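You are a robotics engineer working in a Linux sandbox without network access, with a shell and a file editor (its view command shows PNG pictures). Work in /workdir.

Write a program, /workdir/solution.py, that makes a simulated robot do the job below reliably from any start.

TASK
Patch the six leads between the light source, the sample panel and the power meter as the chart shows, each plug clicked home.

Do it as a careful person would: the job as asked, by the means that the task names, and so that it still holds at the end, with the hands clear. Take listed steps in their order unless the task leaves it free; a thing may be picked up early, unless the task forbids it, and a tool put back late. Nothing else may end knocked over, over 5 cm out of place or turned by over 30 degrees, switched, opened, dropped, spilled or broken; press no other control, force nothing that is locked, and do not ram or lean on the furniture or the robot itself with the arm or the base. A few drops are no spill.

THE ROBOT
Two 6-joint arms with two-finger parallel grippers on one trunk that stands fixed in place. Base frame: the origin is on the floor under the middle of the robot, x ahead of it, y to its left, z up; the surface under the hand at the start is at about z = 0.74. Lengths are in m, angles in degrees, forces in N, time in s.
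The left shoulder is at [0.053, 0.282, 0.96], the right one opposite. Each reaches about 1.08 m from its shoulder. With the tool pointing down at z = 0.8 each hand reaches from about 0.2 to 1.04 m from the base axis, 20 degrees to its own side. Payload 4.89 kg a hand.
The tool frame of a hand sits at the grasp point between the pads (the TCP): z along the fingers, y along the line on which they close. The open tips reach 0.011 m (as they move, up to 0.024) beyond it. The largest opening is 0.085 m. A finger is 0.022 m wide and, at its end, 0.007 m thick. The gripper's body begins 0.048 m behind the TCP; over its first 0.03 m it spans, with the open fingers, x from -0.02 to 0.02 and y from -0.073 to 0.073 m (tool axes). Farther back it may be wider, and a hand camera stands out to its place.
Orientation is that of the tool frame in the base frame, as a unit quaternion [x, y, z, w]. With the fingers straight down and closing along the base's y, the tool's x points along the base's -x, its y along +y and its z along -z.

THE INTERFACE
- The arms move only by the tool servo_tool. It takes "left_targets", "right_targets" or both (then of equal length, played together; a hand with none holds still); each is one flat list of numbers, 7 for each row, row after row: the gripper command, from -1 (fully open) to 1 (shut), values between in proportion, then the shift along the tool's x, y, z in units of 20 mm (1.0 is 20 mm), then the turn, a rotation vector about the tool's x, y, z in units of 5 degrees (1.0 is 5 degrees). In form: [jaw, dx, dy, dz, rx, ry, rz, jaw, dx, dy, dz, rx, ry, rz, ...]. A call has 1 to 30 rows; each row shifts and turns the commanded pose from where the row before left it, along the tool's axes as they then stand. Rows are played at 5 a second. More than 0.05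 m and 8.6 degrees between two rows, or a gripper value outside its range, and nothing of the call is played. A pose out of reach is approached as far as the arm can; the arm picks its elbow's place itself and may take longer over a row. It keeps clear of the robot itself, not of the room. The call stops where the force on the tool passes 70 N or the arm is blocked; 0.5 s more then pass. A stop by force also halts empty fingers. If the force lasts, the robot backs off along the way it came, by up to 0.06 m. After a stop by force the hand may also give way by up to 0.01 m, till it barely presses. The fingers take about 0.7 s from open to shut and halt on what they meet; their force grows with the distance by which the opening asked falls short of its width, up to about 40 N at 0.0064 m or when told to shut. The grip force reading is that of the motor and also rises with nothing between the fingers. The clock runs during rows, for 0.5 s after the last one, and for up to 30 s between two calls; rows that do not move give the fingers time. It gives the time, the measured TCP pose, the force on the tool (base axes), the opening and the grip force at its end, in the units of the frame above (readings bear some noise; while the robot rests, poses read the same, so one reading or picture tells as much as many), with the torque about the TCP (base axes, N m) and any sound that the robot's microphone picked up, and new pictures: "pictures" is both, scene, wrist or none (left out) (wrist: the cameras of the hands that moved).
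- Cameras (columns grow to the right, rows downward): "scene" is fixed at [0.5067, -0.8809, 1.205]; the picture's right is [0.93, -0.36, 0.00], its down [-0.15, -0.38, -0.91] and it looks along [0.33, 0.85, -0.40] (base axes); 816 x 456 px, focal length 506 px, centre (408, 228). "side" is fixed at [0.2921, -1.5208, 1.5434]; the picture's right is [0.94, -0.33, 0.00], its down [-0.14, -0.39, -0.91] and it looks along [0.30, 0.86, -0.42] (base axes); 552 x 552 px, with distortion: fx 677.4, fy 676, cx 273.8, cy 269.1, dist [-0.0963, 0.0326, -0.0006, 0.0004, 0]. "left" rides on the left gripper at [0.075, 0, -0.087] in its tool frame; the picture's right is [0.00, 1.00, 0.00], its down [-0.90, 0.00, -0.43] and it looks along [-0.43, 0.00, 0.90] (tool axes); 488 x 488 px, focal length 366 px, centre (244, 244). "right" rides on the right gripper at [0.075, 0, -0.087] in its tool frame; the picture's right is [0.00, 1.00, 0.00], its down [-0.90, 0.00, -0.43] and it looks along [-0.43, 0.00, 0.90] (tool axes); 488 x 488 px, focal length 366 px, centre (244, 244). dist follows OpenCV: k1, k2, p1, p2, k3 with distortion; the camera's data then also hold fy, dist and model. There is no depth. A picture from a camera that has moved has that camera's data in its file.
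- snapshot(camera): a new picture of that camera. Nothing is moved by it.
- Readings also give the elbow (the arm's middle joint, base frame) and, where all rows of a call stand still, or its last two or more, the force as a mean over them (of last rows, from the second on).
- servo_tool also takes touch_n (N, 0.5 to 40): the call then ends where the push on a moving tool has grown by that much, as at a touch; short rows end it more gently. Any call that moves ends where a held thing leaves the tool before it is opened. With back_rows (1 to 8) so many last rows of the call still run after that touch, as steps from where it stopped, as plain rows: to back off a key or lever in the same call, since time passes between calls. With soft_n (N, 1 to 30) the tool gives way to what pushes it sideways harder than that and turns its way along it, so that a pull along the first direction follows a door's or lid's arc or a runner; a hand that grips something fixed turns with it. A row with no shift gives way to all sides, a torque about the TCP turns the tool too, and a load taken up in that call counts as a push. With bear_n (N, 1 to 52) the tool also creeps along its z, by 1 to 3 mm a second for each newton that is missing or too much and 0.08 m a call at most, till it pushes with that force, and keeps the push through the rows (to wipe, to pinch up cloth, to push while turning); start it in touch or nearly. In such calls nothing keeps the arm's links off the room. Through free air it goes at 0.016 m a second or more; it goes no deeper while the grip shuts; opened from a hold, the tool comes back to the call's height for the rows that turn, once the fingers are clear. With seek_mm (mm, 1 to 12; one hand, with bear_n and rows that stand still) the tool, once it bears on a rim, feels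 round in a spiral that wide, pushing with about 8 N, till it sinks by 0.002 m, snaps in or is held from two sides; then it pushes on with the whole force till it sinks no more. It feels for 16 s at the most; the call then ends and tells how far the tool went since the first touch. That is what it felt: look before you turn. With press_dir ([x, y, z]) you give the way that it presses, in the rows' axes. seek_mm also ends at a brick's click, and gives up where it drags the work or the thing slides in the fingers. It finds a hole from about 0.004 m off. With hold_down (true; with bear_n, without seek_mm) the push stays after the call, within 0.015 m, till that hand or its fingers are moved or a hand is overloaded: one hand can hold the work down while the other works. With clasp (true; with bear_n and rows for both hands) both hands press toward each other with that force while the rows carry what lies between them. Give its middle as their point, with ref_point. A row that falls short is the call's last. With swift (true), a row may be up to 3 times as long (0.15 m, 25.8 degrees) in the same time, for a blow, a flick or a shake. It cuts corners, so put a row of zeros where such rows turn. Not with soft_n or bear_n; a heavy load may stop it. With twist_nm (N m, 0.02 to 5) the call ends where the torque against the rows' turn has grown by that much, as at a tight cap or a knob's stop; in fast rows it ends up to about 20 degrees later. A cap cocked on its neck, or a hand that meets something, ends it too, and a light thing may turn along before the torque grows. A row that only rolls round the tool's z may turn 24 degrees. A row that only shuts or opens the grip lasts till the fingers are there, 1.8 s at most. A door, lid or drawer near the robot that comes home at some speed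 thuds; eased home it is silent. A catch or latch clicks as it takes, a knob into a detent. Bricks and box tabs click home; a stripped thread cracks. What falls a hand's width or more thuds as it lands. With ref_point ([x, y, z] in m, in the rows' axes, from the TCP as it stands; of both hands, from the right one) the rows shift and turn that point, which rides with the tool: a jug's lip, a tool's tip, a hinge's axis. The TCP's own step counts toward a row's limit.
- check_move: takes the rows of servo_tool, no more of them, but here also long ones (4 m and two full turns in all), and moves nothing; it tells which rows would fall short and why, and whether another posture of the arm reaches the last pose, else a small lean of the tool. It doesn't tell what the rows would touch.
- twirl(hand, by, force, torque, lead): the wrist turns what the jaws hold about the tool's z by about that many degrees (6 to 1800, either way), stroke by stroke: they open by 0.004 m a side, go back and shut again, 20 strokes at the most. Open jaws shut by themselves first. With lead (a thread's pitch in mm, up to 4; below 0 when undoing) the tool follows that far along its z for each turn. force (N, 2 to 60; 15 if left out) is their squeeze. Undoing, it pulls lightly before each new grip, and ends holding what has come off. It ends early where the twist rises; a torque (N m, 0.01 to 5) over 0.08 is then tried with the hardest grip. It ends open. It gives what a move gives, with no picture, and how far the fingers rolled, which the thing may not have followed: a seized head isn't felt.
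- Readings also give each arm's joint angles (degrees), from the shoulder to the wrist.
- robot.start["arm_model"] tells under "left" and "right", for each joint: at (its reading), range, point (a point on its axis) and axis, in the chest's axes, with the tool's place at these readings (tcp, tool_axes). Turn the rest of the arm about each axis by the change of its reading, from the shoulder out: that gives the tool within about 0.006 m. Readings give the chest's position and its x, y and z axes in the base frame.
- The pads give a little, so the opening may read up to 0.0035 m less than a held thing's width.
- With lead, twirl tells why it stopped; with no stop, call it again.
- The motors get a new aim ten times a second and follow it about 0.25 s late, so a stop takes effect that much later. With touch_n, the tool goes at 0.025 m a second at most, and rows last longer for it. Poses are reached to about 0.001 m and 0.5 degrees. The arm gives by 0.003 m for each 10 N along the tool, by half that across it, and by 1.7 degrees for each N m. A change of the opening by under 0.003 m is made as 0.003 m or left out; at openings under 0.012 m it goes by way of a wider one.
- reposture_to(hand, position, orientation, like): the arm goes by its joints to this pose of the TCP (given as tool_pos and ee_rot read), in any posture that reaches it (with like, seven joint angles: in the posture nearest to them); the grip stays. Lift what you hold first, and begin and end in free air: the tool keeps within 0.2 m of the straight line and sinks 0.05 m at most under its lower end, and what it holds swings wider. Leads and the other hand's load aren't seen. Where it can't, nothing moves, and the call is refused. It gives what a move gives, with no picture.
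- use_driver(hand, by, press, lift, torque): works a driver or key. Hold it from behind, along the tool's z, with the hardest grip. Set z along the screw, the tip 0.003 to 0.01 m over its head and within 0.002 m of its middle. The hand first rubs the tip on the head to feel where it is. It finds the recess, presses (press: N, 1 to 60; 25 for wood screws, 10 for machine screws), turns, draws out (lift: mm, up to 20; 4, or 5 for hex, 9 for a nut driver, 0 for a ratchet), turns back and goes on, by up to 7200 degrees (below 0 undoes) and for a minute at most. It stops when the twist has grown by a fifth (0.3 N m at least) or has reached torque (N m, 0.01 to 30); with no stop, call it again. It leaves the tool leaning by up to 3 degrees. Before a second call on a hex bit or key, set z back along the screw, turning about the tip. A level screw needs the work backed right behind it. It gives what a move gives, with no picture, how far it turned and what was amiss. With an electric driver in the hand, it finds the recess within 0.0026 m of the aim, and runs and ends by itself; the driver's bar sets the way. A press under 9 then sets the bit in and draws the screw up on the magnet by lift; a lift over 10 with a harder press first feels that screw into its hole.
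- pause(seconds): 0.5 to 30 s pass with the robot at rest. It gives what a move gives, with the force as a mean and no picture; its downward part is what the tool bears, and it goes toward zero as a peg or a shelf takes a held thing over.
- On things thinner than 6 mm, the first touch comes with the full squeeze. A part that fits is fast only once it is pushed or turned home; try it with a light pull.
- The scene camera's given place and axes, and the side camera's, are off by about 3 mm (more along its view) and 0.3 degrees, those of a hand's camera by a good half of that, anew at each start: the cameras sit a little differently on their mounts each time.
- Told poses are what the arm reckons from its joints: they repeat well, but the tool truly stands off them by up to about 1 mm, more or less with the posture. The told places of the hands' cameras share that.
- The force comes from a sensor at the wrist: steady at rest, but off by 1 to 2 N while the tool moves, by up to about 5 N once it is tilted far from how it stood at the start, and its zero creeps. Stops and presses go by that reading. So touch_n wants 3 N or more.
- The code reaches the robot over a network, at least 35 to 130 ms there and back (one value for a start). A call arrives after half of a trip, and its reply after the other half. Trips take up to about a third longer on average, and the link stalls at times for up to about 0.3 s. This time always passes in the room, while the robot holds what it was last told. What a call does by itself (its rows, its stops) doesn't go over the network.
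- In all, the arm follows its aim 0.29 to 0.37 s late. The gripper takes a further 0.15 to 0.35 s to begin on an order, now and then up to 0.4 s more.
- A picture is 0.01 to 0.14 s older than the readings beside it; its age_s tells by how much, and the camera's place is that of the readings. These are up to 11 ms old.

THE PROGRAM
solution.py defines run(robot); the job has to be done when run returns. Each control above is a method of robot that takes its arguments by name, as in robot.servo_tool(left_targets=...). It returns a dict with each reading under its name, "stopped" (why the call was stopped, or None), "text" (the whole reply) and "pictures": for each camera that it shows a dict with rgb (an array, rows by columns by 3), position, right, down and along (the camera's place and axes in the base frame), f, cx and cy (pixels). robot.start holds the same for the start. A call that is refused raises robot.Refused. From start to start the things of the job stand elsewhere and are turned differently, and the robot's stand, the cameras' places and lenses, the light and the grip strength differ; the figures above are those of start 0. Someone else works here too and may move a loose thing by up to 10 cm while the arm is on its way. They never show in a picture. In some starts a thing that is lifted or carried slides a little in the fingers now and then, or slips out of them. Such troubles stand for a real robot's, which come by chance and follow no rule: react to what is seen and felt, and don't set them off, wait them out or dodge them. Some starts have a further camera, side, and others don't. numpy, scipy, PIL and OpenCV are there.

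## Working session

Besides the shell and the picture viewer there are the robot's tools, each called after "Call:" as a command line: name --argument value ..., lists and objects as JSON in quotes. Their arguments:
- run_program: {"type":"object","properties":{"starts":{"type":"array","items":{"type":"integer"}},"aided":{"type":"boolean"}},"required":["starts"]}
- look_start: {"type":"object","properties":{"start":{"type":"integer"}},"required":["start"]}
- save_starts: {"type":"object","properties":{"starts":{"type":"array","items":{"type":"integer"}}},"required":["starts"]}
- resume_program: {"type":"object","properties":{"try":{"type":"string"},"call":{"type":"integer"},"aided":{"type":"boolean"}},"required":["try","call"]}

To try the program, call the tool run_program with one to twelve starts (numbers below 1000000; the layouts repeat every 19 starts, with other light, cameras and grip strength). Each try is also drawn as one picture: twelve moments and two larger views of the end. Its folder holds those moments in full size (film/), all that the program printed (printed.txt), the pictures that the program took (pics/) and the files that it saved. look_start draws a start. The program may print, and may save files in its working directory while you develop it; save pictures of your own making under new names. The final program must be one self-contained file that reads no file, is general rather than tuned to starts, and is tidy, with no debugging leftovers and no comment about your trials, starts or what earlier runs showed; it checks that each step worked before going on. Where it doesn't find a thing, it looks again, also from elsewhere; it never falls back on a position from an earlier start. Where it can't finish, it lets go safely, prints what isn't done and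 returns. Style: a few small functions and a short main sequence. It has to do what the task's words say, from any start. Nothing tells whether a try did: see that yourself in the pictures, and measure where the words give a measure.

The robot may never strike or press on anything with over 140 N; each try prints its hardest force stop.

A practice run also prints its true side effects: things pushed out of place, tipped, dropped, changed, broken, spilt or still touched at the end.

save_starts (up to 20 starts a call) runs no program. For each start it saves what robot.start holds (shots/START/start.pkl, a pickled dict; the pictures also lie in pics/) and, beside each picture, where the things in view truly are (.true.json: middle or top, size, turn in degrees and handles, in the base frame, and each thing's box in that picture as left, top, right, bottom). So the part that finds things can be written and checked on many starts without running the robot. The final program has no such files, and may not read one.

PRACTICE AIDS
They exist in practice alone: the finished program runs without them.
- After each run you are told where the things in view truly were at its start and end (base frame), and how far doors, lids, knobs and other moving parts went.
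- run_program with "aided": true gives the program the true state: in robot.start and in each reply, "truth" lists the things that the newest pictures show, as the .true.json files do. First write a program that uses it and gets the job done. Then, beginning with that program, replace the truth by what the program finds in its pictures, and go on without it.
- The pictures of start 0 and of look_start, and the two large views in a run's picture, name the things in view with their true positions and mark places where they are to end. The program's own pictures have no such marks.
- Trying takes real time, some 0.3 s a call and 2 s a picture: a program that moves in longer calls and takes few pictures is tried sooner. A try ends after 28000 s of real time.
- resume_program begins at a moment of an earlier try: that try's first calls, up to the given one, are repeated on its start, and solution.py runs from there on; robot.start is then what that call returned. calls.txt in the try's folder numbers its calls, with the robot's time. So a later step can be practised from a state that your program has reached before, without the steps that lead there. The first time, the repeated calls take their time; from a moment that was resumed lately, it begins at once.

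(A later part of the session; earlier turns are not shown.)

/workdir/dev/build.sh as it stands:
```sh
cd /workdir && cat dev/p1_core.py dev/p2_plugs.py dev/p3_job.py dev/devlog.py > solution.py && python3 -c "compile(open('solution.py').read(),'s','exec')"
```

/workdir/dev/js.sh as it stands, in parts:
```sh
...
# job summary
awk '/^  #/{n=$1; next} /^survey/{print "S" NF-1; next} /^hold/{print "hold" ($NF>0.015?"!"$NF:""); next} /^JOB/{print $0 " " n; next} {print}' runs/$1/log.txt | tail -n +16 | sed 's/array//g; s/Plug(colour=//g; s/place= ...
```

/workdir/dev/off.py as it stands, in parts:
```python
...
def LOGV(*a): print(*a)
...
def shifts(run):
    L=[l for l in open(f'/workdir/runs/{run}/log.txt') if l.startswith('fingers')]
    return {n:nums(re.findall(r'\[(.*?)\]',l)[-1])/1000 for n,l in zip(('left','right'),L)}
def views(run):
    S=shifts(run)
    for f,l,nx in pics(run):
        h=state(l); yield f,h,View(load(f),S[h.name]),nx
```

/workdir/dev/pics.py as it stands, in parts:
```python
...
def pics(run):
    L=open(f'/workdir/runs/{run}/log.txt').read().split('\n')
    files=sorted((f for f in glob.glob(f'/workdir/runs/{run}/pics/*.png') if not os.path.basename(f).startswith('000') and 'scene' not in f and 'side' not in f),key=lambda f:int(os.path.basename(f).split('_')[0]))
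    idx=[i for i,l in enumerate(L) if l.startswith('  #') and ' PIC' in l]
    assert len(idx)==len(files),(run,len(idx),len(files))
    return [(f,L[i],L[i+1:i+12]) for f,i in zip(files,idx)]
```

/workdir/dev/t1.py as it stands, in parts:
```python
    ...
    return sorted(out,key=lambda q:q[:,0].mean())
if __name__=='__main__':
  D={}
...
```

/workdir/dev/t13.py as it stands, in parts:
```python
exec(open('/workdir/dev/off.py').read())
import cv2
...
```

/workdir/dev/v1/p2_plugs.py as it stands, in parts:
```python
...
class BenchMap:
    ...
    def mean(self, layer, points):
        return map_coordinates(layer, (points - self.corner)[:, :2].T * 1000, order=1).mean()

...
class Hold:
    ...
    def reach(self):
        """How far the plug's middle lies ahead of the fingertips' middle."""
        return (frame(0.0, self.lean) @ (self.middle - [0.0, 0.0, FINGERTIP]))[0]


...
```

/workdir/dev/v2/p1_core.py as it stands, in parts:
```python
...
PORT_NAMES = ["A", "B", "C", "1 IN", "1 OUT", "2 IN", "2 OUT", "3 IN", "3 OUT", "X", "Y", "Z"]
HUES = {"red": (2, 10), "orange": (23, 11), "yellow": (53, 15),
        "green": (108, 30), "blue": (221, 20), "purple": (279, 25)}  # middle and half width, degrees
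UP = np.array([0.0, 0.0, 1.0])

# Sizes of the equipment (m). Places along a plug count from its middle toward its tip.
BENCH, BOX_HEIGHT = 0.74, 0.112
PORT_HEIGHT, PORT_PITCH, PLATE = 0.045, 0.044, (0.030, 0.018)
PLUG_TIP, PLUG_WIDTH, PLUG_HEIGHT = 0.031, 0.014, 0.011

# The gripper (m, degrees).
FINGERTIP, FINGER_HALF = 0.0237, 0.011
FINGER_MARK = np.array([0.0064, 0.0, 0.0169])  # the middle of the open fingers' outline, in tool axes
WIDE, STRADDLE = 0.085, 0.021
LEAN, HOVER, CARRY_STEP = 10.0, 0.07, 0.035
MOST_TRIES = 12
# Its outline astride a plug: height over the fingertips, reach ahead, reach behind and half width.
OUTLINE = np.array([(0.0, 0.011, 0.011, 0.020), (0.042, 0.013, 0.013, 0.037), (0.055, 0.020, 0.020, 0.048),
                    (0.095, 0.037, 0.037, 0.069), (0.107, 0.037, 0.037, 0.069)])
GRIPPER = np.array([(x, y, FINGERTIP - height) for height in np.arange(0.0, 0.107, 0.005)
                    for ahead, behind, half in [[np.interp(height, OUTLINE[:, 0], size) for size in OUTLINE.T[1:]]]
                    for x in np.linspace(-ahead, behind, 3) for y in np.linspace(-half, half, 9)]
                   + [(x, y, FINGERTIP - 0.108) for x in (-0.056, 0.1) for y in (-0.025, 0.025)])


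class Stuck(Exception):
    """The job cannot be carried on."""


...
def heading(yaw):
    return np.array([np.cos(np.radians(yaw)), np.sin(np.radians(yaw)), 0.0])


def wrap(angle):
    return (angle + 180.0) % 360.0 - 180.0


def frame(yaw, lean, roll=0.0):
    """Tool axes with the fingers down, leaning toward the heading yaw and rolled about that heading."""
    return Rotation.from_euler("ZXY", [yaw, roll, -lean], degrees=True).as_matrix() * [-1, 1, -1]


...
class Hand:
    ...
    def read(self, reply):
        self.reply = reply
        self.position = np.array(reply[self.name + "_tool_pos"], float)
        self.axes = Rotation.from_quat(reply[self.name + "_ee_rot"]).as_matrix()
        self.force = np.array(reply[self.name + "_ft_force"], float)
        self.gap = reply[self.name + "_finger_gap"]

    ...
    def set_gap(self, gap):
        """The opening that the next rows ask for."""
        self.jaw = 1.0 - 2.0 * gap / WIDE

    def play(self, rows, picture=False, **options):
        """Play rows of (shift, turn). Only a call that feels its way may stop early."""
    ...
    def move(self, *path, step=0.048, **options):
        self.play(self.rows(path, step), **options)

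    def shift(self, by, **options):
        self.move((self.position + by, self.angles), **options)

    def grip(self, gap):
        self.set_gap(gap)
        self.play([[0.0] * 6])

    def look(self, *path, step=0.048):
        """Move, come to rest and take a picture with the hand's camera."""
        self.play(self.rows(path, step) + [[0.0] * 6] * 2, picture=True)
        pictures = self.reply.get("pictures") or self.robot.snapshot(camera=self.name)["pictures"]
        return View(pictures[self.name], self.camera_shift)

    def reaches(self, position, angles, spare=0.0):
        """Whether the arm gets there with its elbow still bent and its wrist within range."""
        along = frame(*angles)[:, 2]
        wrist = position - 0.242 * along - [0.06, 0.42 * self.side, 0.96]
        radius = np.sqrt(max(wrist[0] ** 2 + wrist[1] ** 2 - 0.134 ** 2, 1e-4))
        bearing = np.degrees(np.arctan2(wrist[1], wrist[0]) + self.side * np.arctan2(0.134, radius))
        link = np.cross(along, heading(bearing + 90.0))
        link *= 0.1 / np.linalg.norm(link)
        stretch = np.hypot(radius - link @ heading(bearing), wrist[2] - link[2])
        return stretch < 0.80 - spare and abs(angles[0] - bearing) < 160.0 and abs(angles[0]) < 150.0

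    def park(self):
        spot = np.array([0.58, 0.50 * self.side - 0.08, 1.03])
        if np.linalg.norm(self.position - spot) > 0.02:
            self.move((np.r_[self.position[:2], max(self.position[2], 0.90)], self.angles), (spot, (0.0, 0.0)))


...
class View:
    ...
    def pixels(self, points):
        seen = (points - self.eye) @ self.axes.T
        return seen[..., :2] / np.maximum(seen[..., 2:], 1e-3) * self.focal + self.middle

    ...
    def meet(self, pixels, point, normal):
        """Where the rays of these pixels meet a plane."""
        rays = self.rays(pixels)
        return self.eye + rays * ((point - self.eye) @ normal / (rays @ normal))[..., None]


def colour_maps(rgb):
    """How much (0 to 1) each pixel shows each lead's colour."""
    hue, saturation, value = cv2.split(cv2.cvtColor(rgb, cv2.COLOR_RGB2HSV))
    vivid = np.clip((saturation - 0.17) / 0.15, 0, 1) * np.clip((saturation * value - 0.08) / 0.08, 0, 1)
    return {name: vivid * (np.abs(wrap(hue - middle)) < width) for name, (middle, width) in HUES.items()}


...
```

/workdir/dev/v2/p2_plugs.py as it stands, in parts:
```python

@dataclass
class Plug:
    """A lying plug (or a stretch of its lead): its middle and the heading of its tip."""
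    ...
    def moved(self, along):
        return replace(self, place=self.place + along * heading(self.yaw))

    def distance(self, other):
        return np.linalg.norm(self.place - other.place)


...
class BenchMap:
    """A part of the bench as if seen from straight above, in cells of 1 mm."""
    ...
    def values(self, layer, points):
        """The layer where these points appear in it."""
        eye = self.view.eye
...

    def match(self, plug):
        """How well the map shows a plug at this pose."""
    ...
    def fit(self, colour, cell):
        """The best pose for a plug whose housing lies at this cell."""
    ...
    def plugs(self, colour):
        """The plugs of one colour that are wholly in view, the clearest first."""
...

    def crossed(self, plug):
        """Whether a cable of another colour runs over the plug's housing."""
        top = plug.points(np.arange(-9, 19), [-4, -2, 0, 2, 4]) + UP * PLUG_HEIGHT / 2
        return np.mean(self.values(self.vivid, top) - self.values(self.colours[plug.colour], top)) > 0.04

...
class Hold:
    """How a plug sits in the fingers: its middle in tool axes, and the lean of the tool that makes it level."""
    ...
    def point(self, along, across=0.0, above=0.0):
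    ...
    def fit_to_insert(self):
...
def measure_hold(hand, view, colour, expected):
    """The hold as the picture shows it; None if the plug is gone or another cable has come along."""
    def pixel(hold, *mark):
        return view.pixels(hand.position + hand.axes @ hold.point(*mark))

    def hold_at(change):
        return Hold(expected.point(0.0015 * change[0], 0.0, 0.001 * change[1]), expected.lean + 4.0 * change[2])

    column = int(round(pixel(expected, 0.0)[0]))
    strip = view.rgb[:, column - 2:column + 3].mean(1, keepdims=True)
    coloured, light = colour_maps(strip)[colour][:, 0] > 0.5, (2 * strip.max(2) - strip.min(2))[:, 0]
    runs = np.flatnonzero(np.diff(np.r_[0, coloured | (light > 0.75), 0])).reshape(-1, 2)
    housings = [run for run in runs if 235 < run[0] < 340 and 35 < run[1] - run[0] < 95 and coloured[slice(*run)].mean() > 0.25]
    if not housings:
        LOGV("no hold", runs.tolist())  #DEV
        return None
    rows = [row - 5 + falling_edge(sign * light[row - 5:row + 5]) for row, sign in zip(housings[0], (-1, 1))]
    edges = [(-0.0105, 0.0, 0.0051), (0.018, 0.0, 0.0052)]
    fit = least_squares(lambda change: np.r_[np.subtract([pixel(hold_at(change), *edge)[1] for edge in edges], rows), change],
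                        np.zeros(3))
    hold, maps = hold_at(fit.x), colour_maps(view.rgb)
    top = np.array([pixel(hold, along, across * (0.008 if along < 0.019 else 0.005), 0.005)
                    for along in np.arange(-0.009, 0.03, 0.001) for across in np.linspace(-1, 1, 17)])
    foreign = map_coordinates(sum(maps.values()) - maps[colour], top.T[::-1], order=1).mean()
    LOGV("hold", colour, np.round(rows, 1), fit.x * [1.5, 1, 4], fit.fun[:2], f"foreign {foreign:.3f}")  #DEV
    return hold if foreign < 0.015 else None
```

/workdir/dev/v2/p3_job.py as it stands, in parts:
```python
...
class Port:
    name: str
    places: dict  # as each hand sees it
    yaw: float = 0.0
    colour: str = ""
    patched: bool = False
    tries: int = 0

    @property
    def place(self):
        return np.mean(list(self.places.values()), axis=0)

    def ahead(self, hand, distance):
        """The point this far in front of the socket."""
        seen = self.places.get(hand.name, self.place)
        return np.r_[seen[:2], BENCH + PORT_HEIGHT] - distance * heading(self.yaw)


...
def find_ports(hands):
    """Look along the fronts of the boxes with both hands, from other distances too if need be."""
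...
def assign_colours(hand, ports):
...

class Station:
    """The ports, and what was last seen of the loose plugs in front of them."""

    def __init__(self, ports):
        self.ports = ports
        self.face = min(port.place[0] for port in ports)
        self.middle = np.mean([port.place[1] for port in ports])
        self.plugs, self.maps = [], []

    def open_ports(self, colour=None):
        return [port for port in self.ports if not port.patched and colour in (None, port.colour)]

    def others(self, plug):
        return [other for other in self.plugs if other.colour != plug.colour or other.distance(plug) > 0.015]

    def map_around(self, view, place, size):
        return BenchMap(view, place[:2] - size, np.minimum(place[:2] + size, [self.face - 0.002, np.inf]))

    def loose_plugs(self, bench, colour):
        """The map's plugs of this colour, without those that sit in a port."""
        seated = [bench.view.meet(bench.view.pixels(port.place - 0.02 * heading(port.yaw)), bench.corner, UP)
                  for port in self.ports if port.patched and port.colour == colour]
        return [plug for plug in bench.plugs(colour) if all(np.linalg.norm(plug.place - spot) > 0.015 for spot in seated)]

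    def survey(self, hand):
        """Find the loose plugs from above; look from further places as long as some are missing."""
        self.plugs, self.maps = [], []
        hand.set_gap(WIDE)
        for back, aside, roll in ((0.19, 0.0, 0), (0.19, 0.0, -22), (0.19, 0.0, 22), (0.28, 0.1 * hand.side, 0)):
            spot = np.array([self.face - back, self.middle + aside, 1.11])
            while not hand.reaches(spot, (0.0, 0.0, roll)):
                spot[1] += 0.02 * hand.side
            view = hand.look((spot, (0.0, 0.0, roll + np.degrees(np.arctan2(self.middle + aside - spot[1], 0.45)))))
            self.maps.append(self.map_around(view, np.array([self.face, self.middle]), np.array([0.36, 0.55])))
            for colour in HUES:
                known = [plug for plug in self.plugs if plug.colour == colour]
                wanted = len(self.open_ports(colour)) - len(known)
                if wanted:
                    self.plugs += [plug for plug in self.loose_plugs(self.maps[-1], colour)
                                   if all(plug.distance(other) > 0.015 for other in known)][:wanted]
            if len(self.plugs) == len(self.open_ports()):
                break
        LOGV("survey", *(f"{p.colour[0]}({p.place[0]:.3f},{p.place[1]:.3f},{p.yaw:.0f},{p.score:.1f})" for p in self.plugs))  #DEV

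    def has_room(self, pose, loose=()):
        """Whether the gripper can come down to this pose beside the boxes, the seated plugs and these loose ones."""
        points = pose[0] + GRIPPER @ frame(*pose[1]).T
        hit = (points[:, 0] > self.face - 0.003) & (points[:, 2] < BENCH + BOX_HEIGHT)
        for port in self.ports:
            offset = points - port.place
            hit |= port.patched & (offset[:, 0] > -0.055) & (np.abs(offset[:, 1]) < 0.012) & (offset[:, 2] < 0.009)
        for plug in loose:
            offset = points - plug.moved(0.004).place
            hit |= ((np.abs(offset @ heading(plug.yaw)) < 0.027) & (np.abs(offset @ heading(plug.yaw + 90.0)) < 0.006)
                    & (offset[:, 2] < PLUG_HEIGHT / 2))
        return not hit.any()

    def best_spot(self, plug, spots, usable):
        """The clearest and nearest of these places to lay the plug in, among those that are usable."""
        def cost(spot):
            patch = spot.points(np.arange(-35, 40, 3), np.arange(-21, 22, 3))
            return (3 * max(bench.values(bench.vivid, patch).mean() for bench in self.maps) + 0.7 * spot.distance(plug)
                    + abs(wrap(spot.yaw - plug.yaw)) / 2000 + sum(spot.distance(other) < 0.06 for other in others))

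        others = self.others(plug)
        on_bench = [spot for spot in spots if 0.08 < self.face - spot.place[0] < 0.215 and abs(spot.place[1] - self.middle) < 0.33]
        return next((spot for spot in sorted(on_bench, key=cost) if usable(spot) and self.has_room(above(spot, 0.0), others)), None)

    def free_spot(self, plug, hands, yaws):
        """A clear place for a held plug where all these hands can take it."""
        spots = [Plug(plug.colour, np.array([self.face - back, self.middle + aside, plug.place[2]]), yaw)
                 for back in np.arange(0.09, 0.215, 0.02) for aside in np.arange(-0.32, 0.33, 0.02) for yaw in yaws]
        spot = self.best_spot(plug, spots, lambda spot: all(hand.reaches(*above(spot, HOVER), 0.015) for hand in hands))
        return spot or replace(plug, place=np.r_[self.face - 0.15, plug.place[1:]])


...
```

View /workdir/dev/a.png

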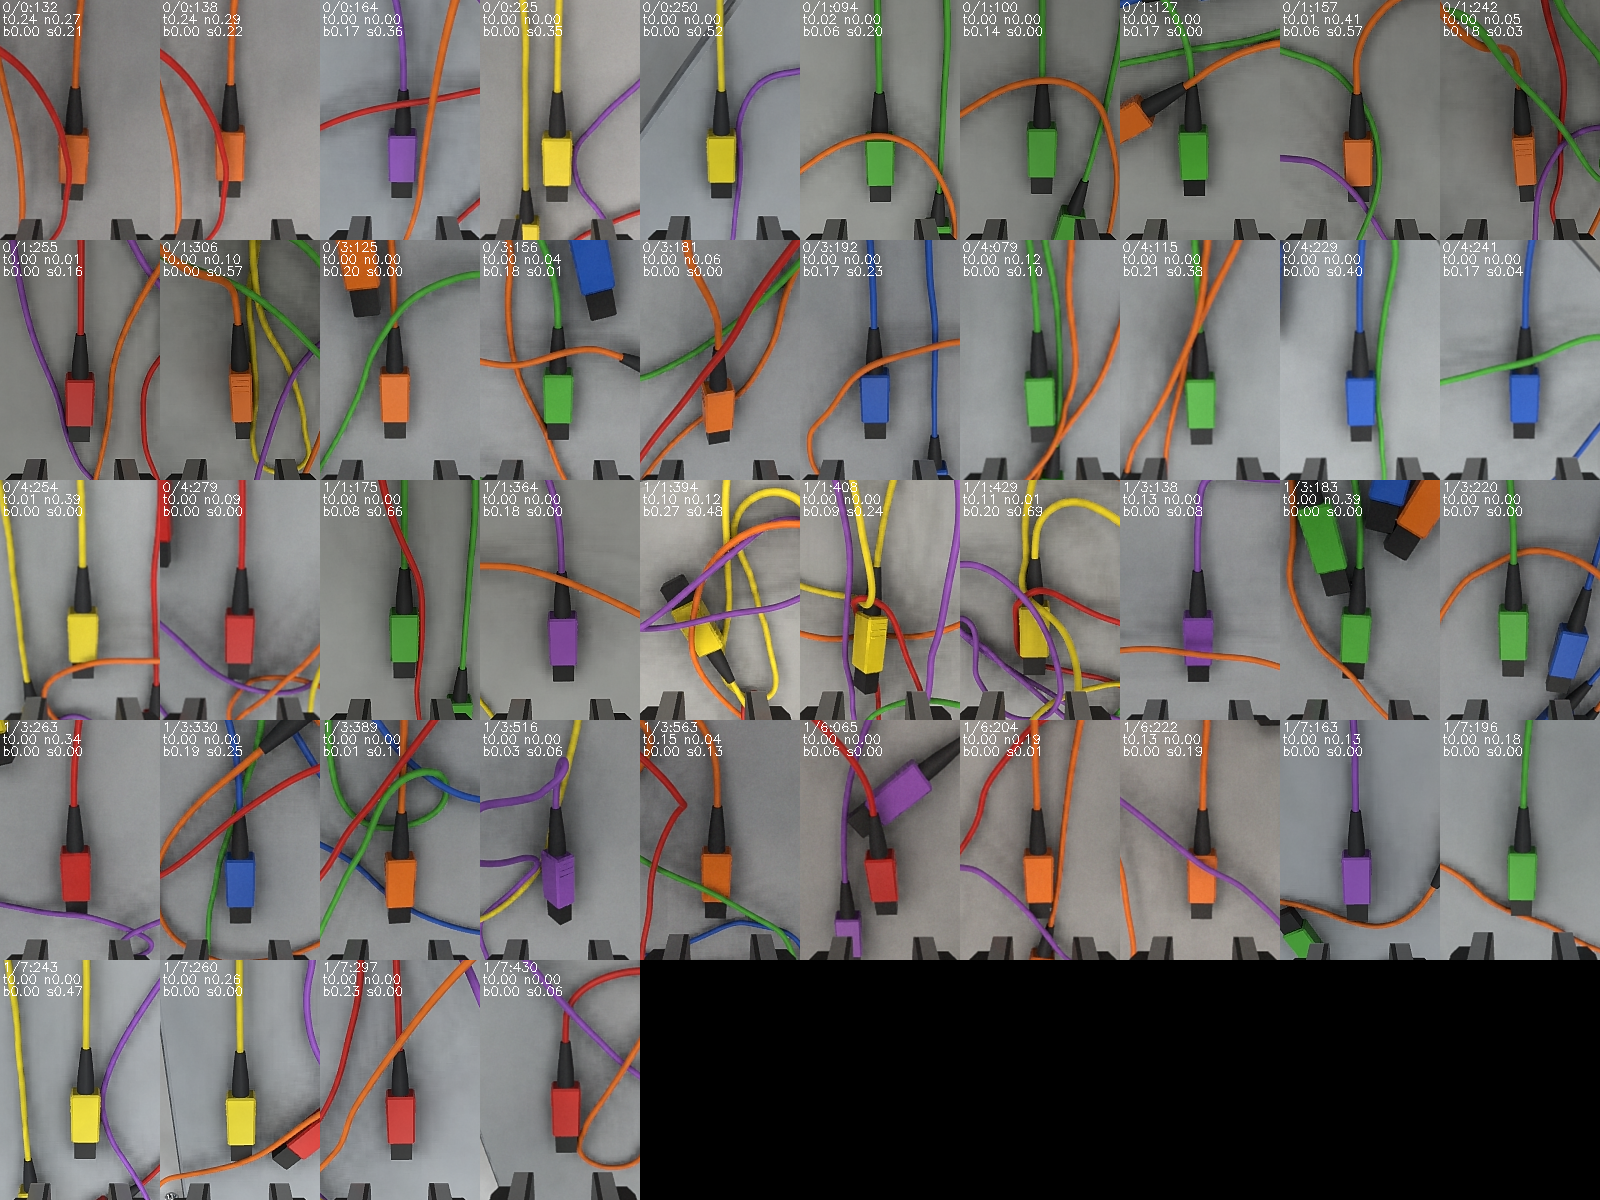

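```bash
cd /workdir && python3 - <<'EOF'
import re
p=open('dev/p1_core.py').read()
old=p[p.index('# The gripper (m, degrees).'):p.index('class Stuck')]
new='''# The gripper (m, degrees).
FINGERTIP, FINGER_HALF, FINGER_THICK = 0.0237, 0.011, 0.007
FINGER_MARK = np.array([0.0064, 0.0, 0.0169])  # the middle of the open fingers' outline, in tool axes
WIDE, STRADDLE = 0.085, 0.019
LEAN, HOVER, CARRY_STEP = 10.0, 0.07, 0.035
MOST_TRIES = 16  # for each lead
# Its outline astride a plug: height over the fingertips, half depth and half width; then its wrist and camera.
OUTLINE = np.array([(0.0, 0.011, 0.017), (0.042, 0.013, 0.036), (0.055, 0.02, 0.047), (0.095, 0.02, 0.069), (0.107, 0.02, 0.069)])
GRIPPER = np.array([(x, y, FINGERTIP - height) for height in np.arange(0.0, 0.107, 0.005)
                    for deep, wide in [[np.interp(height, OUTLINE[:, 0], size) for size in OUTLINE.T[1:]]]
                    for x in np.linspace(-deep, deep, 3) for y in np.linspace(-wide, wide, 9)]
                   + [(x, y, FINGERTIP - height) for x, height in ((-0.037, 0.093), (0.037, 0.093), (-0.056, 0.108), (0.1, 0.108))
                      for y in (-0.025, 0.025)])


'''
p=p.replace(old,new)
p=p.replace('BENCH, BOX_HEIGHT = 0.74, 0.112','BENCH, BENCH_DEPTH, BOX_HEIGHT = 0.74, 0.27, 0.112')
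p=p.replace('''        along = frame(*angles)[:, 2]
        wrist''','''        along = frame(*angles)[:, 2]
        wrist''')
open('dev/p1_core.py','w').write(p)

p=open('dev/p2_plugs.py').read()
old=p[p.index('    def crossed(self, plug):'):p.index('@dataclass\nclass Hold')]
new='''    def strangers(self, plug, along, across, above=0.004):
        """The share that other leads cover of a patch on or beside the plug (a span and offsets in mm)."""
        points = plug.points(np.arange(*along), across) + above * UP
        return np.mean(self.values(self.vivid, points) - self.values(self.colours[plug.colour], points))

    def crossed(self, plug):
        """Whether another cable lies over the plug's housing, or over its boot and close along its side."""
        beside = max(self.strangers(plug, (-11, 12), side * np.array([7, 8.5, 10]), 0.002) for side in (-1, 1))
        return (self.strangers(plug, (-9, 18), [-4, -2, 0, 2, 4], PLUG_HEIGHT / 2) > 0.04
                or beside > 0.45 and self.strangers(plug, (-40, -11), [-2, 0, 2]) > 0.03)

    def cable(self, plug):
        """Stretches of the plug's cable, with their distance ahead of its middle."""
        here = plug.moved(-0.031)
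        for step in range(1, 30):
            ways = [replace(here, yaw=here.yaw + turn).moved(-0.005) for turn in (0, -8, 8, -16, 16, -27, 27, -40, 40)]
            seen = [self.values(self.colours[plug.colour], way.points([-9, -6, -3, 0, 3], [0])).mean() for way in ways]
            if max(seen) < 0.15:
                return
            here = ways[int(np.argmax(seen - 0.015 * np.arange(len(ways))))]
            if step % 3 == 0:
                yield -0.031 - 0.005 * step, here

    def grasps(self, plug):
        """The ways to take hold of a plug: by its housing to carry it, else by its boot, nose or cable to slide it."""
        found = [Grasp(plug, 0.0, plug.yaw, STRADDLE, LEAN, 15, cost=2.5 * self.crossed(plug))]
        ends = [(-0.024, plug.moved(-0.024), 0.014, 33, 0.5), (0.031, plug.moved(0.031), STRADDLE, 18, 0.6)]
        for along, part, gap, most_roll, cost in ends + [(along, part, STRADDLE, 9, 3 - along) for along, part in self.cable(plug)]:
            clutter = 2 * self.strangers(part, (-11, 12), [-3, 0, 3]) + self.strangers(part, (-11, 12), [-13, -10, -7, 7, 10, 13])
            found.append(Grasp(part, along, wrap(2 * part.yaw) / 2, gap, 0.0, most_roll, cost=cost + clutter))
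        return found


@dataclass
class Grasp:
    """The fingers astride a part of a lying lead that is this far (along) ahead of its plug's middle."""
    part: Plug
    along: float
    yaw: float
    gap: float
    lean: float
    most_roll: int = 0
    roll: float = 0.0
    cost: float = 0.0

    def pose(self, height):
        """The tool's pose with the fingers' lowest corner this high over the bench."""
        axes, down = frame(self.yaw, self.lean, self.roll), frame(self.yaw, 0.0, self.roll)[:, 2]
        corner = np.abs(axes[2, :2]) @ [FINGER_HALF, self.gap / 2 + FINGER_THICK]
        tips = self.part.place + down / down[2] * (BENCH + height + corner - self.part.place[2])
        return tips - FINGERTIP * axes[:, 2], (self.yaw, self.lean, self.roll)

    def carried(self, plug, spot):
        """The same grasp once the plug has been taken to another spot."""
        turn = Rotation.from_euler("z", wrap(spot.yaw - plug.yaw), degrees=True)
        return replace(self, part=replace(self.part, place=spot.place + turn.apply(self.part.place - plug.place)),
                       yaw=self.yaw + wrap(spot.yaw - plug.yaw))


def by_housing(plug, most_roll=0):
    return Grasp(plug, 0.0, plug.yaw, STRADDLE, LEAN, most_roll)


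'''
p=p.replace(old,new)
old=p[p.index('    hold, maps = hold_at(fit.x)'):]
new='''    hold, maps = hold_at(fit.x), colour_maps(view.rgb)
    nose = np.array([pixel(hold, along, across, 0.004) for along in np.arange(0.02, 0.028, 0.001) for across in (-0.003, 0.0, 0.003)])
    foreign = map_coordinates(sum(maps.values()) - maps[colour], nose.T[::-1], order=1).mean()
    LOGV("hold", colour, np.round(rows, 1), fit.x * [1.5, 1, 4], fit.fun[:2], f"foreign {foreign:.3f}")  #DEV
    return hold if foreign < 0.12 else None
'''
p=p.replace(old,new).replace('None if the plug is gone or another cable has come along.','None if the plug is gone or another cable hangs on its nose.')
open('dev/p2_plugs.py','w').write(p)

p=open('dev/p3_job.py').read()
head=p[:p.index('class Station:')].replace('''    patched: bool = False
    tries: int = 0
''','''    filled: bool = False
    clicked: bool = False
''')
body='''class Station:
    """The ports, what was last seen of the loose plugs in front of them, and what has been tried."""

    def __init__(self, ports):
        self.ports = ports
        self.face = min(port.place[0] for port in ports)
        self.middle = np.mean([port.place[1] for port in ports])
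        self.plugs, self.maps, self.tried, self.last = [], [], [], None

    def open_ports(self, colour=None):
        return [port for port in self.ports if not port.filled and colour in (None, port.colour)]

    def others(self, plug):
        return [other for other in self.plugs if other.colour != plug.colour or other.distance(plug) > 0.015]

    def tries(self, colour):
        return sum(grasp.part.colour == colour for grasp in self.tried)

    def map_around(self, view, place, size):
        return BenchMap(view, place[:2] - size, np.minimum(place[:2] + size, [self.face + 0.006, np.inf]))

    def loose_plugs(self, bench, colour):
        """The map's plugs of this colour, without those that sit in a port."""
        seated = [bench.view.meet(bench.view.pixels(port.place - 0.02 * heading(port.yaw)), bench.corner, UP)
                  for port in self.ports if port.filled and port.colour == colour]
        return [plug for plug in bench.plugs(colour) if all(np.linalg.norm(plug.place - spot) > 0.015 for spot in seated)]

    def survey(self, hand):
        """Find the loose plugs from above; look from further places as long as some are missing."""
        self.plugs, self.maps = [], []
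        hand.set_gap(WIDE)
        for back, aside, roll in ((0.19, 0.0, 0), (0.19, 0.0, -22), (0.19, 0.0, 22), (0.28, 0.1 * hand.side, 0)):
            spot = np.array([self.face - back, self.middle + aside, 1.11])
            while not hand.reaches(spot, (0.0, 0.0, roll)):
                spot[1] += 0.02 * hand.side
            view = hand.look((spot, (0.0, 0.0, roll + np.degrees(np.arctan2(self.middle + aside - spot[1], 0.45)))))
            self.maps.append(self.map_around(view, np.array([self.face, self.middle]), np.array([0.36, 0.55])))
            for colour in HUES:
                known = [plug for plug in self.plugs if plug.colour == colour]
                wanted = len(self.open_ports(colour)) - len(known)
                if wanted:
                    self.plugs += [plug for plug in self.loose_plugs(self.maps[-1], colour)
                                   if all(plug.distance(other) > 0.015 for other in known)][:wanted]
            if len(self.plugs) == len(self.open_ports()):
                break
        LOGV("survey", *(f"{p.colour[0]}({p.place[0]:.3f},{p.place[1]:.3f},{p.yaw:.0f},{p.score:.1f})" for p in self.plugs))  #DEV

    def has_room(self, grasp, loose=()):
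        """Whether the gripper fits there beside the boxes, the seated plugs and these loose ones."""
        position, angles = grasp.pose(0.0)
        points = position + (GRIPPER + np.sign(GRIPPER) * [0.0, (grasp.gap - STRADDLE) / 2, 0.0]) @ frame(*angles).T
        hit = (points[:, 0] > self.face - 0.003) & (points[:, 2] < BENCH + BOX_HEIGHT)
        for port in self.ports:
            offset = points - port.place
            hit |= port.filled & (offset[:, 0] > -0.055) & (np.abs(offset[:, 1]) < 0.012) & (offset[:, 2] < 0.009)
        for plug in loose:
            offset = points - plug.moved(0.004).place
            hit |= ((np.abs(offset @ heading(plug.yaw)) < 0.027) & (np.abs(offset @ heading(plug.yaw + 90.0)) < 0.007)
                    & (offset[:, 2] < PLUG_HEIGHT / 2))
        return not hit.any()

    def fitted(self, hand, grasp, loose):
        """The grasp, rolled just enough away from the boxes; None if it has no room or is out of reach."""
        for roll in range(0, grasp.most_roll + 1, 3):
            rolled = replace(grasp, roll=-roll * np.sign(grasp.yaw))
            if self.has_room(rolled, loose):
                return rolled if all(hand.reaches(*rolled.pose(height), 0.005) for height in (0.0, HOVER)) else None
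        return None

    def best_grasp(self, hand, plug, grasps):
        """The most promising of these grasps that the hand can make; what failed in the same place counts against one."""
        def failures(grasp):
            return sum(old.along == grasp.along and old.part.distance(grasp.part) < 0.008 for old in self.tried)

        ranked = sorted((replace(grasp, cost=grasp.cost + 0.8 * failures(grasp)) for grasp in grasps), key=lambda grasp: grasp.cost)
        return next(filter(None, (self.fitted(hand, grasp, self.others(plug)) for grasp in ranked)), None)

    def best_spot(self, plug, spots, usable):
        """The clearest and nearest of these places for the plug, among those that are usable."""
        def cost(spot):
            patch = spot.points(np.arange(-35, 40, 3), np.arange(-18, 19, 3))
            patch = patch[np.linalg.norm(patch - plug.moved(0.004).place, axis=1) > 0.02]
            return (2 * max(bench.values(bench.vivid, patch).mean() for bench in self.maps) + spot.distance(plug)
                    + abs(wrap(spot.yaw - plug.yaw)) / 1000 + 0.3 * sum(spot.distance(other) < 0.05 for other in others))

        others = self.others(plug)
        on_bench = [spot for spot in spots if 0.06 < self.face - spot.place[0] < BENCH_DEPTH - 0.055]
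        return next((spot for spot in sorted(on_bench, key=cost) if self.has_room(by_housing(spot), others) and usable(spot)), None)

    def free_spot(self, plug, hands, yaws):
        """A clear place for a held plug where all these hands can take it."""
        spots = [replace(plug, place=np.array([self.face - back, self.middle + aside, plug.place[2]]), yaw=yaw)
                 for back in np.arange(0.08, 0.215, 0.015) for aside in np.arange(-0.34, 0.35, 0.02) for yaw in yaws]
        spot = self.best_spot(plug, spots, lambda spot: all(hand.reaches(*by_housing(spot).pose(HOVER), 0.015) for hand in hands))
        return spot or replace(plug, place=np.r_[self.face - 0.15, plug.place[1:]])


# ---------------------------------------------------------------- handling loose plugs

def close_look(hand, station, plug, grasp):
    """The plug as seen from just above it (None if it is no longer there), and the map around it."""
    over = replace(grasp, part=plug)
    hand.set_gap(STRADDLE)
    bench = station.map_around(hand.look(over.pose(HOVER + 0.05), over.pose(HOVER)), plug.place, 0.08)
    same = [seen for seen in station.loose_plugs(bench, plug.colour)
            if seen.distance(plug) < 0.02 and abs(wrap(seen.yaw - plug.yaw)) < 20]
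    LOGV("close", *(f"({p.place[0]:.4f},{p.place[1]:.4f},{p.yaw:.1f},{p.score:.2f},{bench.crossed(p)})" for p in same))  #DEV
    return (same[0] if same else None), bench


def take(hand, grasp, level):
    """Feel for the bench astride the part and shut the fingers this high over it; false if they land on something."""
    slope = abs(np.sin(np.radians(grasp.roll)))
    hand.set_gap(grasp.gap)
    hand.move(grasp.pose(HOVER), grasp.pose(0.02))
    hand.move(grasp.pose(-0.003), touch_n=4)
    landed = hand.position[2] - grasp.pose(0.0)[0][2]
    LOGV("touch", round(landed * 1000, 1))  #DEV
    if landed < 0.006:
        hand.move(grasp.pose(max(level - slope * (grasp.gap / 2 + FINGER_THICK), landed + 0.0005) - 0.003 * slope))
        DEVPIC(hand)  #DEV
        hand.grip(0.0)
        LOGV("gap", round(hand.gap * 1000, 1))  #DEV
    return landed < 0.006


def let_go(hand, gap=STRADDLE + 0.002):
    hand.grip(gap)
    hand.shift(-0.07 * frame(hand.angles[0], 0.0, hand.angles[2])[:, 2])


def lifted(hand, station):
    """The first pose of a carry: above the seated plugs and away from the boxes."""
    return np.array([min(hand.position[0], station.face - 0.07), hand.position[1], BENCH + 0.09]), hand.angles


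def lay_down(hand, station, hold, spot):
    tip = spot.moved(PLUG_TIP).place
    path = [hold.pose(tip + height * UP, spot.yaw) for height in (0.06, 0.014)]
    hand.move(lifted(hand, station), *path, step=CARRY_STEP)
    hand.move(hold.pose(tip - 0.003 * UP, spot.yaw), touch_n=3)
    let_go(hand)
    station.last = spot


def put_back(hand, station):
    """Set down whatever the fingers hold, clear of the boxes."""
    if hand.jaw > 0.99 and hand.gap > 0.002:
        hand.shift([min(0.0, station.face - 0.115 - hand.position[0]), 0.0, 0.0], touch_n=15)
        hand.shift(UP * (BENCH + FINGERTIP - hand.position[2]), touch_n=3)
    let_go(hand)


def slide(hand, hands, station, plug, grasp, crossed):
    """Slide a plug along the bench to a place nearby where it can be picked up, out from under a cable if need be."""
    def usable(spot):
        end, outward = grasp.carried(plug, spot), np.sign(grasp.along) * heading(grasp.part.yaw)
        return (any(other.reaches(*by_housing(spot).pose(HOVER), 0.015) for other in hands)
                and hand.reaches(*end.pose(HOVER)) and station.has_room(end)
                and end.part.place[0] > station.face - BENCH_DEPTH + 0.015
                and (not crossed and grasp.along > -0.03 or (end.part.place - grasp.part.place) @ outward > 0.04))

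    spots = [replace(plug, place=plug.place + by * heading(way), yaw=yaw) for by in (0.02, 0.032, 0.045, 0.06, 0.08, 0.11)
             for way in range(0, 360, 20) for yaw in {plug.yaw, np.clip(plug.yaw, -95.0, 95.0)}]
    spot = station.best_spot(plug, spots, usable)
    LOGV("slide", spot and f"({spot.place[0]:.3f},{spot.place[1]:.3f},{spot.yaw:.0f})")  #DEV
    if spot:
        hand.move(grasp.pose(HOVER + 0.03))
        if take(hand, grasp, 0.003 if grasp.along > -0.03 else 0.0):
            height = hand.position[2] - grasp.pose(0.0)[0][2] + 0.002
            hand.move(grasp.pose(height), grasp.carried(plug, spot).pose(height), step=0.006, touch_n=12)
            station.last = spot
        let_go(hand, grasp.gap + 0.002)


def roll_flat(hand, station, plug):
    """Take a plug that lies on its side by its upper edge, and tip it over in a clear place."""
    hand.grip(STRADDLE)
    hand.shift(0.004 * UP)
    hand.grip(0.0)
    station.last = spot = station.free_spot(plug, [hand], [0.0])
    spot.place[0] = min(spot.place[0], station.face - 0.11)
    angles = (0.0, LEAN, 48.0 * (-1) ** station.tries(plug.colour))
    foot = spot.place - frame(*angles) @ [0.0, 0.0, FINGERTIP]
    hand.move(lifted(hand, station), (foot + 0.07 * UP, angles[:2]), (foot + 0.03 * UP, angles), step=CARRY_STEP)
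    hand.move((foot, angles), touch_n=3)
    hand.shift(0.002 * UP)
    hand.grip(PLUG_HEIGHT + 0.005)
    hand.move((hand.position - 0.02 * hand.axes[:, 2], angles), (hand.position + 0.09 * UP, angles[:2]), step=0.01)


# ---------------------------------------------------------------- plugging in

def press_home(hand, port):
    """Push a plug that sticks in its socket the rest of the way, with the fingers behind its housing."""
    behind = port.ahead(hand, 0.056) - 0.003 * UP - frame(port.yaw, LEAN) @ [0.0, 0.0, FINGERTIP]
    hand.set_gap(STRADDLE)
    hand.move((behind + 0.07 * UP, (port.yaw, LEAN)), (behind + 0.02 * UP, (port.yaw, LEAN)))
    hand.move((behind, (port.yaw, LEAN)), touch_n=6)
    hand.grip(0.009)
    hand.shift(0.032 * heading(port.yaw), step=0.002, touch_n=45)
    hand.shift(-(0.003 if hand.reply["stopped"] else 0.018) * heading(port.yaw))
    let_go(hand)


def push_in(hand, hold, port, seek):
    """Feed the held plug into the socket and push, harder each time, till it latches; how deep its tip is then."""
    def tip():
        return hand.position + hand.axes @ hold.point(PLUG_TIP)

    def depth():
        return (tip() - port.ahead(hand, 0.0)) @ forward

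    forward = heading(port.yaw)
    hand.move(*(hold.pose(port.ahead(hand, distance), port.yaw) for distance in (0.013, -0.007)), step=0.003, touch_n=12)
    LOGV("fed", round(depth() * 1000, 1))  #DEV
    if -0.004 < depth() < 0.003:
        hand.play([[0.0] * 6] * 3, bear_n=10, seek_mm=seek, press_dir=(forward @ hand.axes).tolist())
        LOGV("sought", round(depth() * 1000, 1))  #DEV
    for goal in (0.017, 0.0215, 0.026):
        if depth() < 0.002 or "snap" in hand.heard:
            break
        hand.move(hold.pose(tip() + (goal - depth()) * forward, port.yaw), step=0.003, touch_n=50)
        LOGV("pushed", port.name, hand.heard, round(depth() * 1000, 1))  #DEV
        if not hand.reply["stopped"]:
            hand.shift((depth() - goal) * forward)
    return depth()


def insert(hand, station, hold, port):
    """Carry the held plug to its port and click it home; lay it down again if it won't go in."""
    waiting = port.ahead(hand, 0.03) + 0.02 * UP
    path = [lifted(hand, station), hold.pose(waiting - 0.025 * heading(port.yaw), port.yaw)]
    for seek in (4, 7):
        seen = measure_hold(hand, hand.look(*path, hold.pose(waiting, port.yaw), step=CARRY_STEP), port.colour, hold)
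        if not seen or not seen.fit_to_insert():
            break
        hold, hand.heard = seen, ""
        port.filled = push_in(hand, hold, port, seek) > 0.007 or "snap" in hand.heard
        if port.filled:
            let_go(hand)
            if "snap" not in hand.heard:
                LOGV("press home")  #DEV
                press_home(hand, port)
            port.clicked = "snap" in hand.heard
            return
        path = [(hand.position - 0.025 * heading(port.yaw), hand.angles)]
    lying = Plug(port.colour, np.r_[hand.position[:2], BENCH + PLUG_HEIGHT / 2], port.yaw)
    lay_down(hand, station, hold, station.free_spot(lying, [hand], [0.0]))


def inspect(hands, station):
    """Look at the seated plugs: press home one that stands out, and count a port as open if its plug is gone."""
    for box in (station.ports[:3], station.ports[3:6], station.ports[6:9], station.ports[9:]):
        hand, other = sorted(hands, key=lambda hand: -hand.side * (box[1].place[1] + 0.07))
        other.park()
        hand.set_gap(WIDE)
        view = hand.look((box[1].ahead(hand, 0.07) + 0.12 * UP, (0.0, 25.0)))
        maps = colour_maps(view.rgb)
        for port in box:
            top = Plug(port.colour, port.ahead(hand, 0.0) + UP * PLUG_HEIGHT / 2, port.yaw)
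            front, body = (map_coordinates(maps[port.colour], view.pixels(top.points(np.arange(*span), [-3, 0, 3])).T[::-1], order=1).mean()
                           for span in ((-7, -3), (-27, -11)))
            LOGV("inspect", port.name, round(front, 2), round(body, 2))  #DEV
            if body < 0.3:
                port.filled = port.clicked = False
            elif front < 0.3 or not port.clicked:
                hand.heard = ""
                press_home(hand, port)
                port.filled, port.clicked = True, port.clicked or "snap" in hand.heard


# ---------------------------------------------------------------- the job

def serves(hand, port):
    return hand.reaches(port.place + [-0.02, 0.0, 0.03], (port.yaw, LEAN))


def choose(station, hands):
    """The next plug, its port, the hand and the grasp, or None.

    First comes a plug that was just moved, then those at the bench's edge and beside the boxes, then lead by lead.
    """
    def direct(plug, port, hands):
        return any(hand.reaches(*by_housing(plug).pose(HOVER)) and serves(hand, port) for hand in hands)

    options = []
    for plug in station.plugs:
        others, ports, clearance = station.others(plug), station.open_ports(plug.colour), station.face - plug.place[0]
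        grasps = max(station.maps, key=lambda bench: bench.match(plug)).grasps(plug)
        urgency = 0.3 * (clearance < 0.09) + 0.5 * (station.face - plug.moved(-0.09).place[0] > BENCH_DEPTH) - clearance
        if station.last and station.last.colour == plug.colour:
            urgency += 0.15 + 0.6 * (station.last.distance(plug) < 0.03)
        for hand in hands:
            grasp = station.tries(plug.colour) < MOST_TRIES and station.best_grasp(hand, plug, grasps)
            for port in ports if grasp else ():
                buried = sum(other.place[0] > station.face - 0.1 and abs(other.place[1] - port.place[1]) < 0.04 for other in others)
                relays = (not serves(hand, port)) + sum(not direct(mate, rest, hands) for mate in others if mate.colour == plug.colour
                                                        for rest in ports if rest is not port)
                cost = (0.1 * grasp.cost + 0.25 * buried + 0.08 * relays + 0.05 * abs(plug.place[1] - port.place[1])
                        + 0.1 * max(station.tries(plug.colour) - 6, 0) - 0.02 * hand.side * plug.place[1] - urgency)
                options.append((cost, plug, port, hand, grasp))
    return min(options, key=lambda option: option[0])[1:] if options else None


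def work_on(station, hands, plug, port, hand, grasp):
    """One step toward patching a port: free the plug, turn it flat, hand it on or plug it in."""
    LOGV("JOB", plug.colour, port.name, hand.name, round(grasp.along, 3), grasp.roll)  #DEV
    hands[hand is hands[0]].park()
    planned, bench, station.last = grasp, None, None
    if grasp.along > -0.03:
        plug, bench = close_look(hand, station, plug, grasp)
        grasp = plug and station.best_grasp(hand, plug, bench.grasps(plug))
    station.tried.append(grasp or planned)
    if not grasp:
        return
    LOGV("grasp", round(grasp.along, 3), grasp.roll)  #DEV
    if grasp.along:
        slide(hand, hands, station, plug, grasp, bench and bench.crossed(plug))
    elif not take(hand, grasp, 0.0035) or not PLUG_HEIGHT - 0.001 < hand.gap < PLUG_WIDTH + 0.003:
        let_go(hand)
    elif hand.gap < PLUG_WIDTH - 0.001:
        LOGV("roll")  #DEV
        roll_flat(hand, station, plug)
    else:
        hold = Hold((plug.place - hand.position) @ hand.axes * [1, 0, 1], hand.angles[1])
        square = hand.gap < PLUG_WIDTH + 0.00067
        if bench.strangers(plug, (19, 32), [-3, 0, 3]) > 0.08:
            LOGV("back out")  #DEV
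            hand.shift(0.002 * UP - 0.025 * heading(plug.yaw), step=0.007, touch_n=10)
        if square and serves(hand, port):
            insert(hand, station, hold, port)
            station.last = station.last or replace(plug, place=port.place)
        else:
            LOGV("relay")  #DEV
            takers = [hand] if serves(hand, port) else hands
            lay_down(hand, station, hold, station.free_spot(plug, takers, [plug.yaw, plug.yaw / 2, 0.0]))


def patch_all(station, hands):
    """Patch the open ports for as long as a plug can be found and reached."""
    hand = hands[1]
    while station.open_ports():
        station.survey(hand)
        job = choose(station, hands)
        if not job:
            return
        hand = job[2]
        try:
            work_on(station, hands, *job)
        except Interrupted as trouble:
            LOGV("interrupted", trouble)  #DEV
            put_back(hand, station)


def run(robot):
    hands, ports = [Hand(robot, "left"), Hand(robot, "right")], []
    try:
        ports = find_ports(hands)
        assign_colours(hands[1], ports)
        station = Station(ports)
        for _ in range(3):
            patch_all(station, hands)
            inspect(hands, station)
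            if not station.open_ports():
                break
    except (Stuck, Interrupted, robot.Refused) as trouble:
        print("Stopped:", trouble)
    for hand in hands:
        hand.park()
    missing = [port.name for port in ports if not port.clicked] if ports else PORT_NAMES
    print("Not patched: " + ", ".join(missing) if missing else "All six leads are patched.")
'''
open('dev/p3_job.py','w').write(head+body)
d=open('dev/devlog.py').read()
if 'DEVPIC' not in d:
    d+='''
def DEVPIC(hand):
    hand.play([[0.0] * 6], picture=True); LOGV("astride")
'''
open('dev/devlog.py','w').write(d)
EOF
sh dev/build.sh; cat > dev/t14.py <<'EOF'
# dry run of the planner on recorded surveys
exec(open('/workdir/dev/off.py').read())
def ports_of(run):
    P=[]
    for l in open(f'runs/{run}/log.txt'):
        m=re.match(r"\s*(A|B|C|X|Y|Z|\d IN|\d OUT) (-?[\d.]+) (\{.*\})",l)
        if m: P.append(Port(m[1],eval(m[3].replace('array','np.array')),float(m[2])))
    for p,c in zip(P,'yellow orange purple orange green yellow red purple blue blue green red'.split()): p.colour=c
    return P
if __name__=='__main__':
  hands=[Hand(Rb,'left'),Hand(Rb,'right')]
  for run in sys.argv[1:]:
    S=Station(ports_of(run))
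    V=[v for f,h,v,nx in views(run)]; first=[k for k,(f,l,nx) in enumerate(pics(run)) if nx[0].startswith('survey')][0]
    v=V[first]; t=time.time()
    S.maps=[S.map_around(v,np.array([S.face,S.middle]),np.array([.36,.55]))]
    S.plugs=[p for c in HUES for p in S.loose_plugs(S.maps[0],c)]
    print(run,len(S.plugs),round(time.time()-t,2))
    for p in sorted(S.plugs,key=lambda p:-p.place[0])[:5]:
        G=S.maps[0].grasps(p); print('  ',p.colour,p.place[:2],round(p.yaw),[(g and (round(g.along,3),g.roll,round(g.cost,2))) for g in (S.best_grasp(h,p,G) for h in hands)])
    t=time.time(); j=choose(S,hands); print('  ->',j[0].colour,j[0].place,j[1].name,j[2].name,j[3].along,j[3].roll,round(time.time()-t,2))
EOF
python3 dev/t14.py 010_start0 010_start4 011_start6 011_start3 2>&1 | sed 's/np.float64//g'
```

```text
010_start0 12 0.72
   purple [0.8734 0.1229] -101 [(-0.024, (-27.0), np.float32(0.5)), None]
   orange [ 0.8353 -0.1741] 83 [None, (0.0, (-3.0), (0.0))]
   purple [0.8309 0.0642] -101 [(0.0, (3.0), (0.0)), (0.031, (0.0), np.float32(0.6))]
   orange [ 0.8132 -0.1056] 83 [None, (0.0, (0.0), (0.0))]
   green [ 0.7891 -0.3091] 98 [None, (0.0, (0.0), (0.0))]
  -> orange [ 0.8353 -0.1741  0.7455] 1 IN right 0.0 -3.0 0.26
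010_start4 12 0.7
   orange [ 0.8687 -0.1632] 86 [None, (-0.024, (-21.0), np.float32(0.53))]
   green [ 0.8636 -0.3114] 96 [None, (-0.024, (21.0), np.float32(0.5))]
   orange [ 0.8458 -0.095 ] 85 [(0.031, (-12.0), np.float32(0.6)), (0.0, (-9.0), (0.0))]
   purple [0.8457 0.013 ] -116 [(0.0, (15.0), (0.0)), (0.0, (15.0), (0.0))]
   green [ 0.8268 -0.2491] 94 [None, (0.0, (0.0), (0.0))]
  -> purple [0.8457 0.013  0.7455] C left 0.0 15.0 0.28
011_start6 12 0.68
   red [ 0.8652 -0.1092] -99 [(-0.024, (-21.0), np.float32(0.5)), (-0.024, (-21.0), np.float32(0.5))]
   purple [ 0.8472 -0.0073] -92 [(0.0, (12.0), (0.0)), (0.0, (12.0), (0.0))]
   red [ 0.8256 -0.169 ] -98 [(-0.121, (-0.0), np.float32(3.12)), (0.0, (-0.0), (0.0))]
   purple [ 0.817  -0.0721] -90 [(0.0, (-0.0), (0.0)), (0.0, (-0.0), (0.0))]
   orange [ 0.8145 -0.2577] 92 [None, (0.0, (0.0), (0.0))]
  -> purple [ 0.8472 -0.0073  0.7455] C right 0.0 12.0 0.28
011_start3 12 0.67
   orange [ 0.8068 -0.3921] 80 [None, (0.0, (-15.0), (0.0))]
   orange [ 0.7911 -0.3222] 79 [None, (0.0, (-6.0), (0.0))]
   purple [ 0.7849 -0.0418] -76 [(0.0, (3.0), (0.0)), (0.0, (3.0), (0.0))]
   purple [ 0.7713 -0.1126] -76 [(0.0, (-0.0), (0.0)), (0.0, (-0.0), (0.0))]
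   red [ 0.7364 -0.0196] -94 [(0.0, (-0.0), (0.0)), (0.0, (-0.0), (0.0))]
  -> yellow [0.6275 0.0299 0.7455] A left 0.0 -0.0 0.3
```

```bash
cd /workdir && python3 - <<'EOF'
p=open('dev/p3_job.py').read()
p=p.replace('''        urgency = 0.3 * (clearance < 0.09) + 0.5 * (station.face - plug.moved(-0.09).place[0] > BENCH_DEPTH) - clearance
''','''        slipping = station.face - plug.moved(-0.09).place[0] > BENCH_DEPTH
        urgency = (clearance < 0.09) * (0.7 - 5 * clearance) + 0.9 * slipping - clearance
''').replace("0.15 + 0.6 * (station.last","0.15 + 0.9 * (station.last")
open('dev/p3_job.py','w').write(p)
EOF
sh dev/build.sh; python3 dev/t14.py 010_start0 010_start4 011_start6 011_start3 2>&1 | grep -e '->'
```

```text
  -> purple [0.8734 0.1229 0.7455] C left -0.024 -27.0 0.28
  -> green [ 0.8636 -0.3114  0.7455] Y right -0.024 21.0 0.28
  -> red [ 0.8652 -0.1092  0.7455] Z right -0.024 -21.0 0.29
  -> yellow [0.6275 0.0299 0.7455] A left 0.0 -0.0 0.27
```

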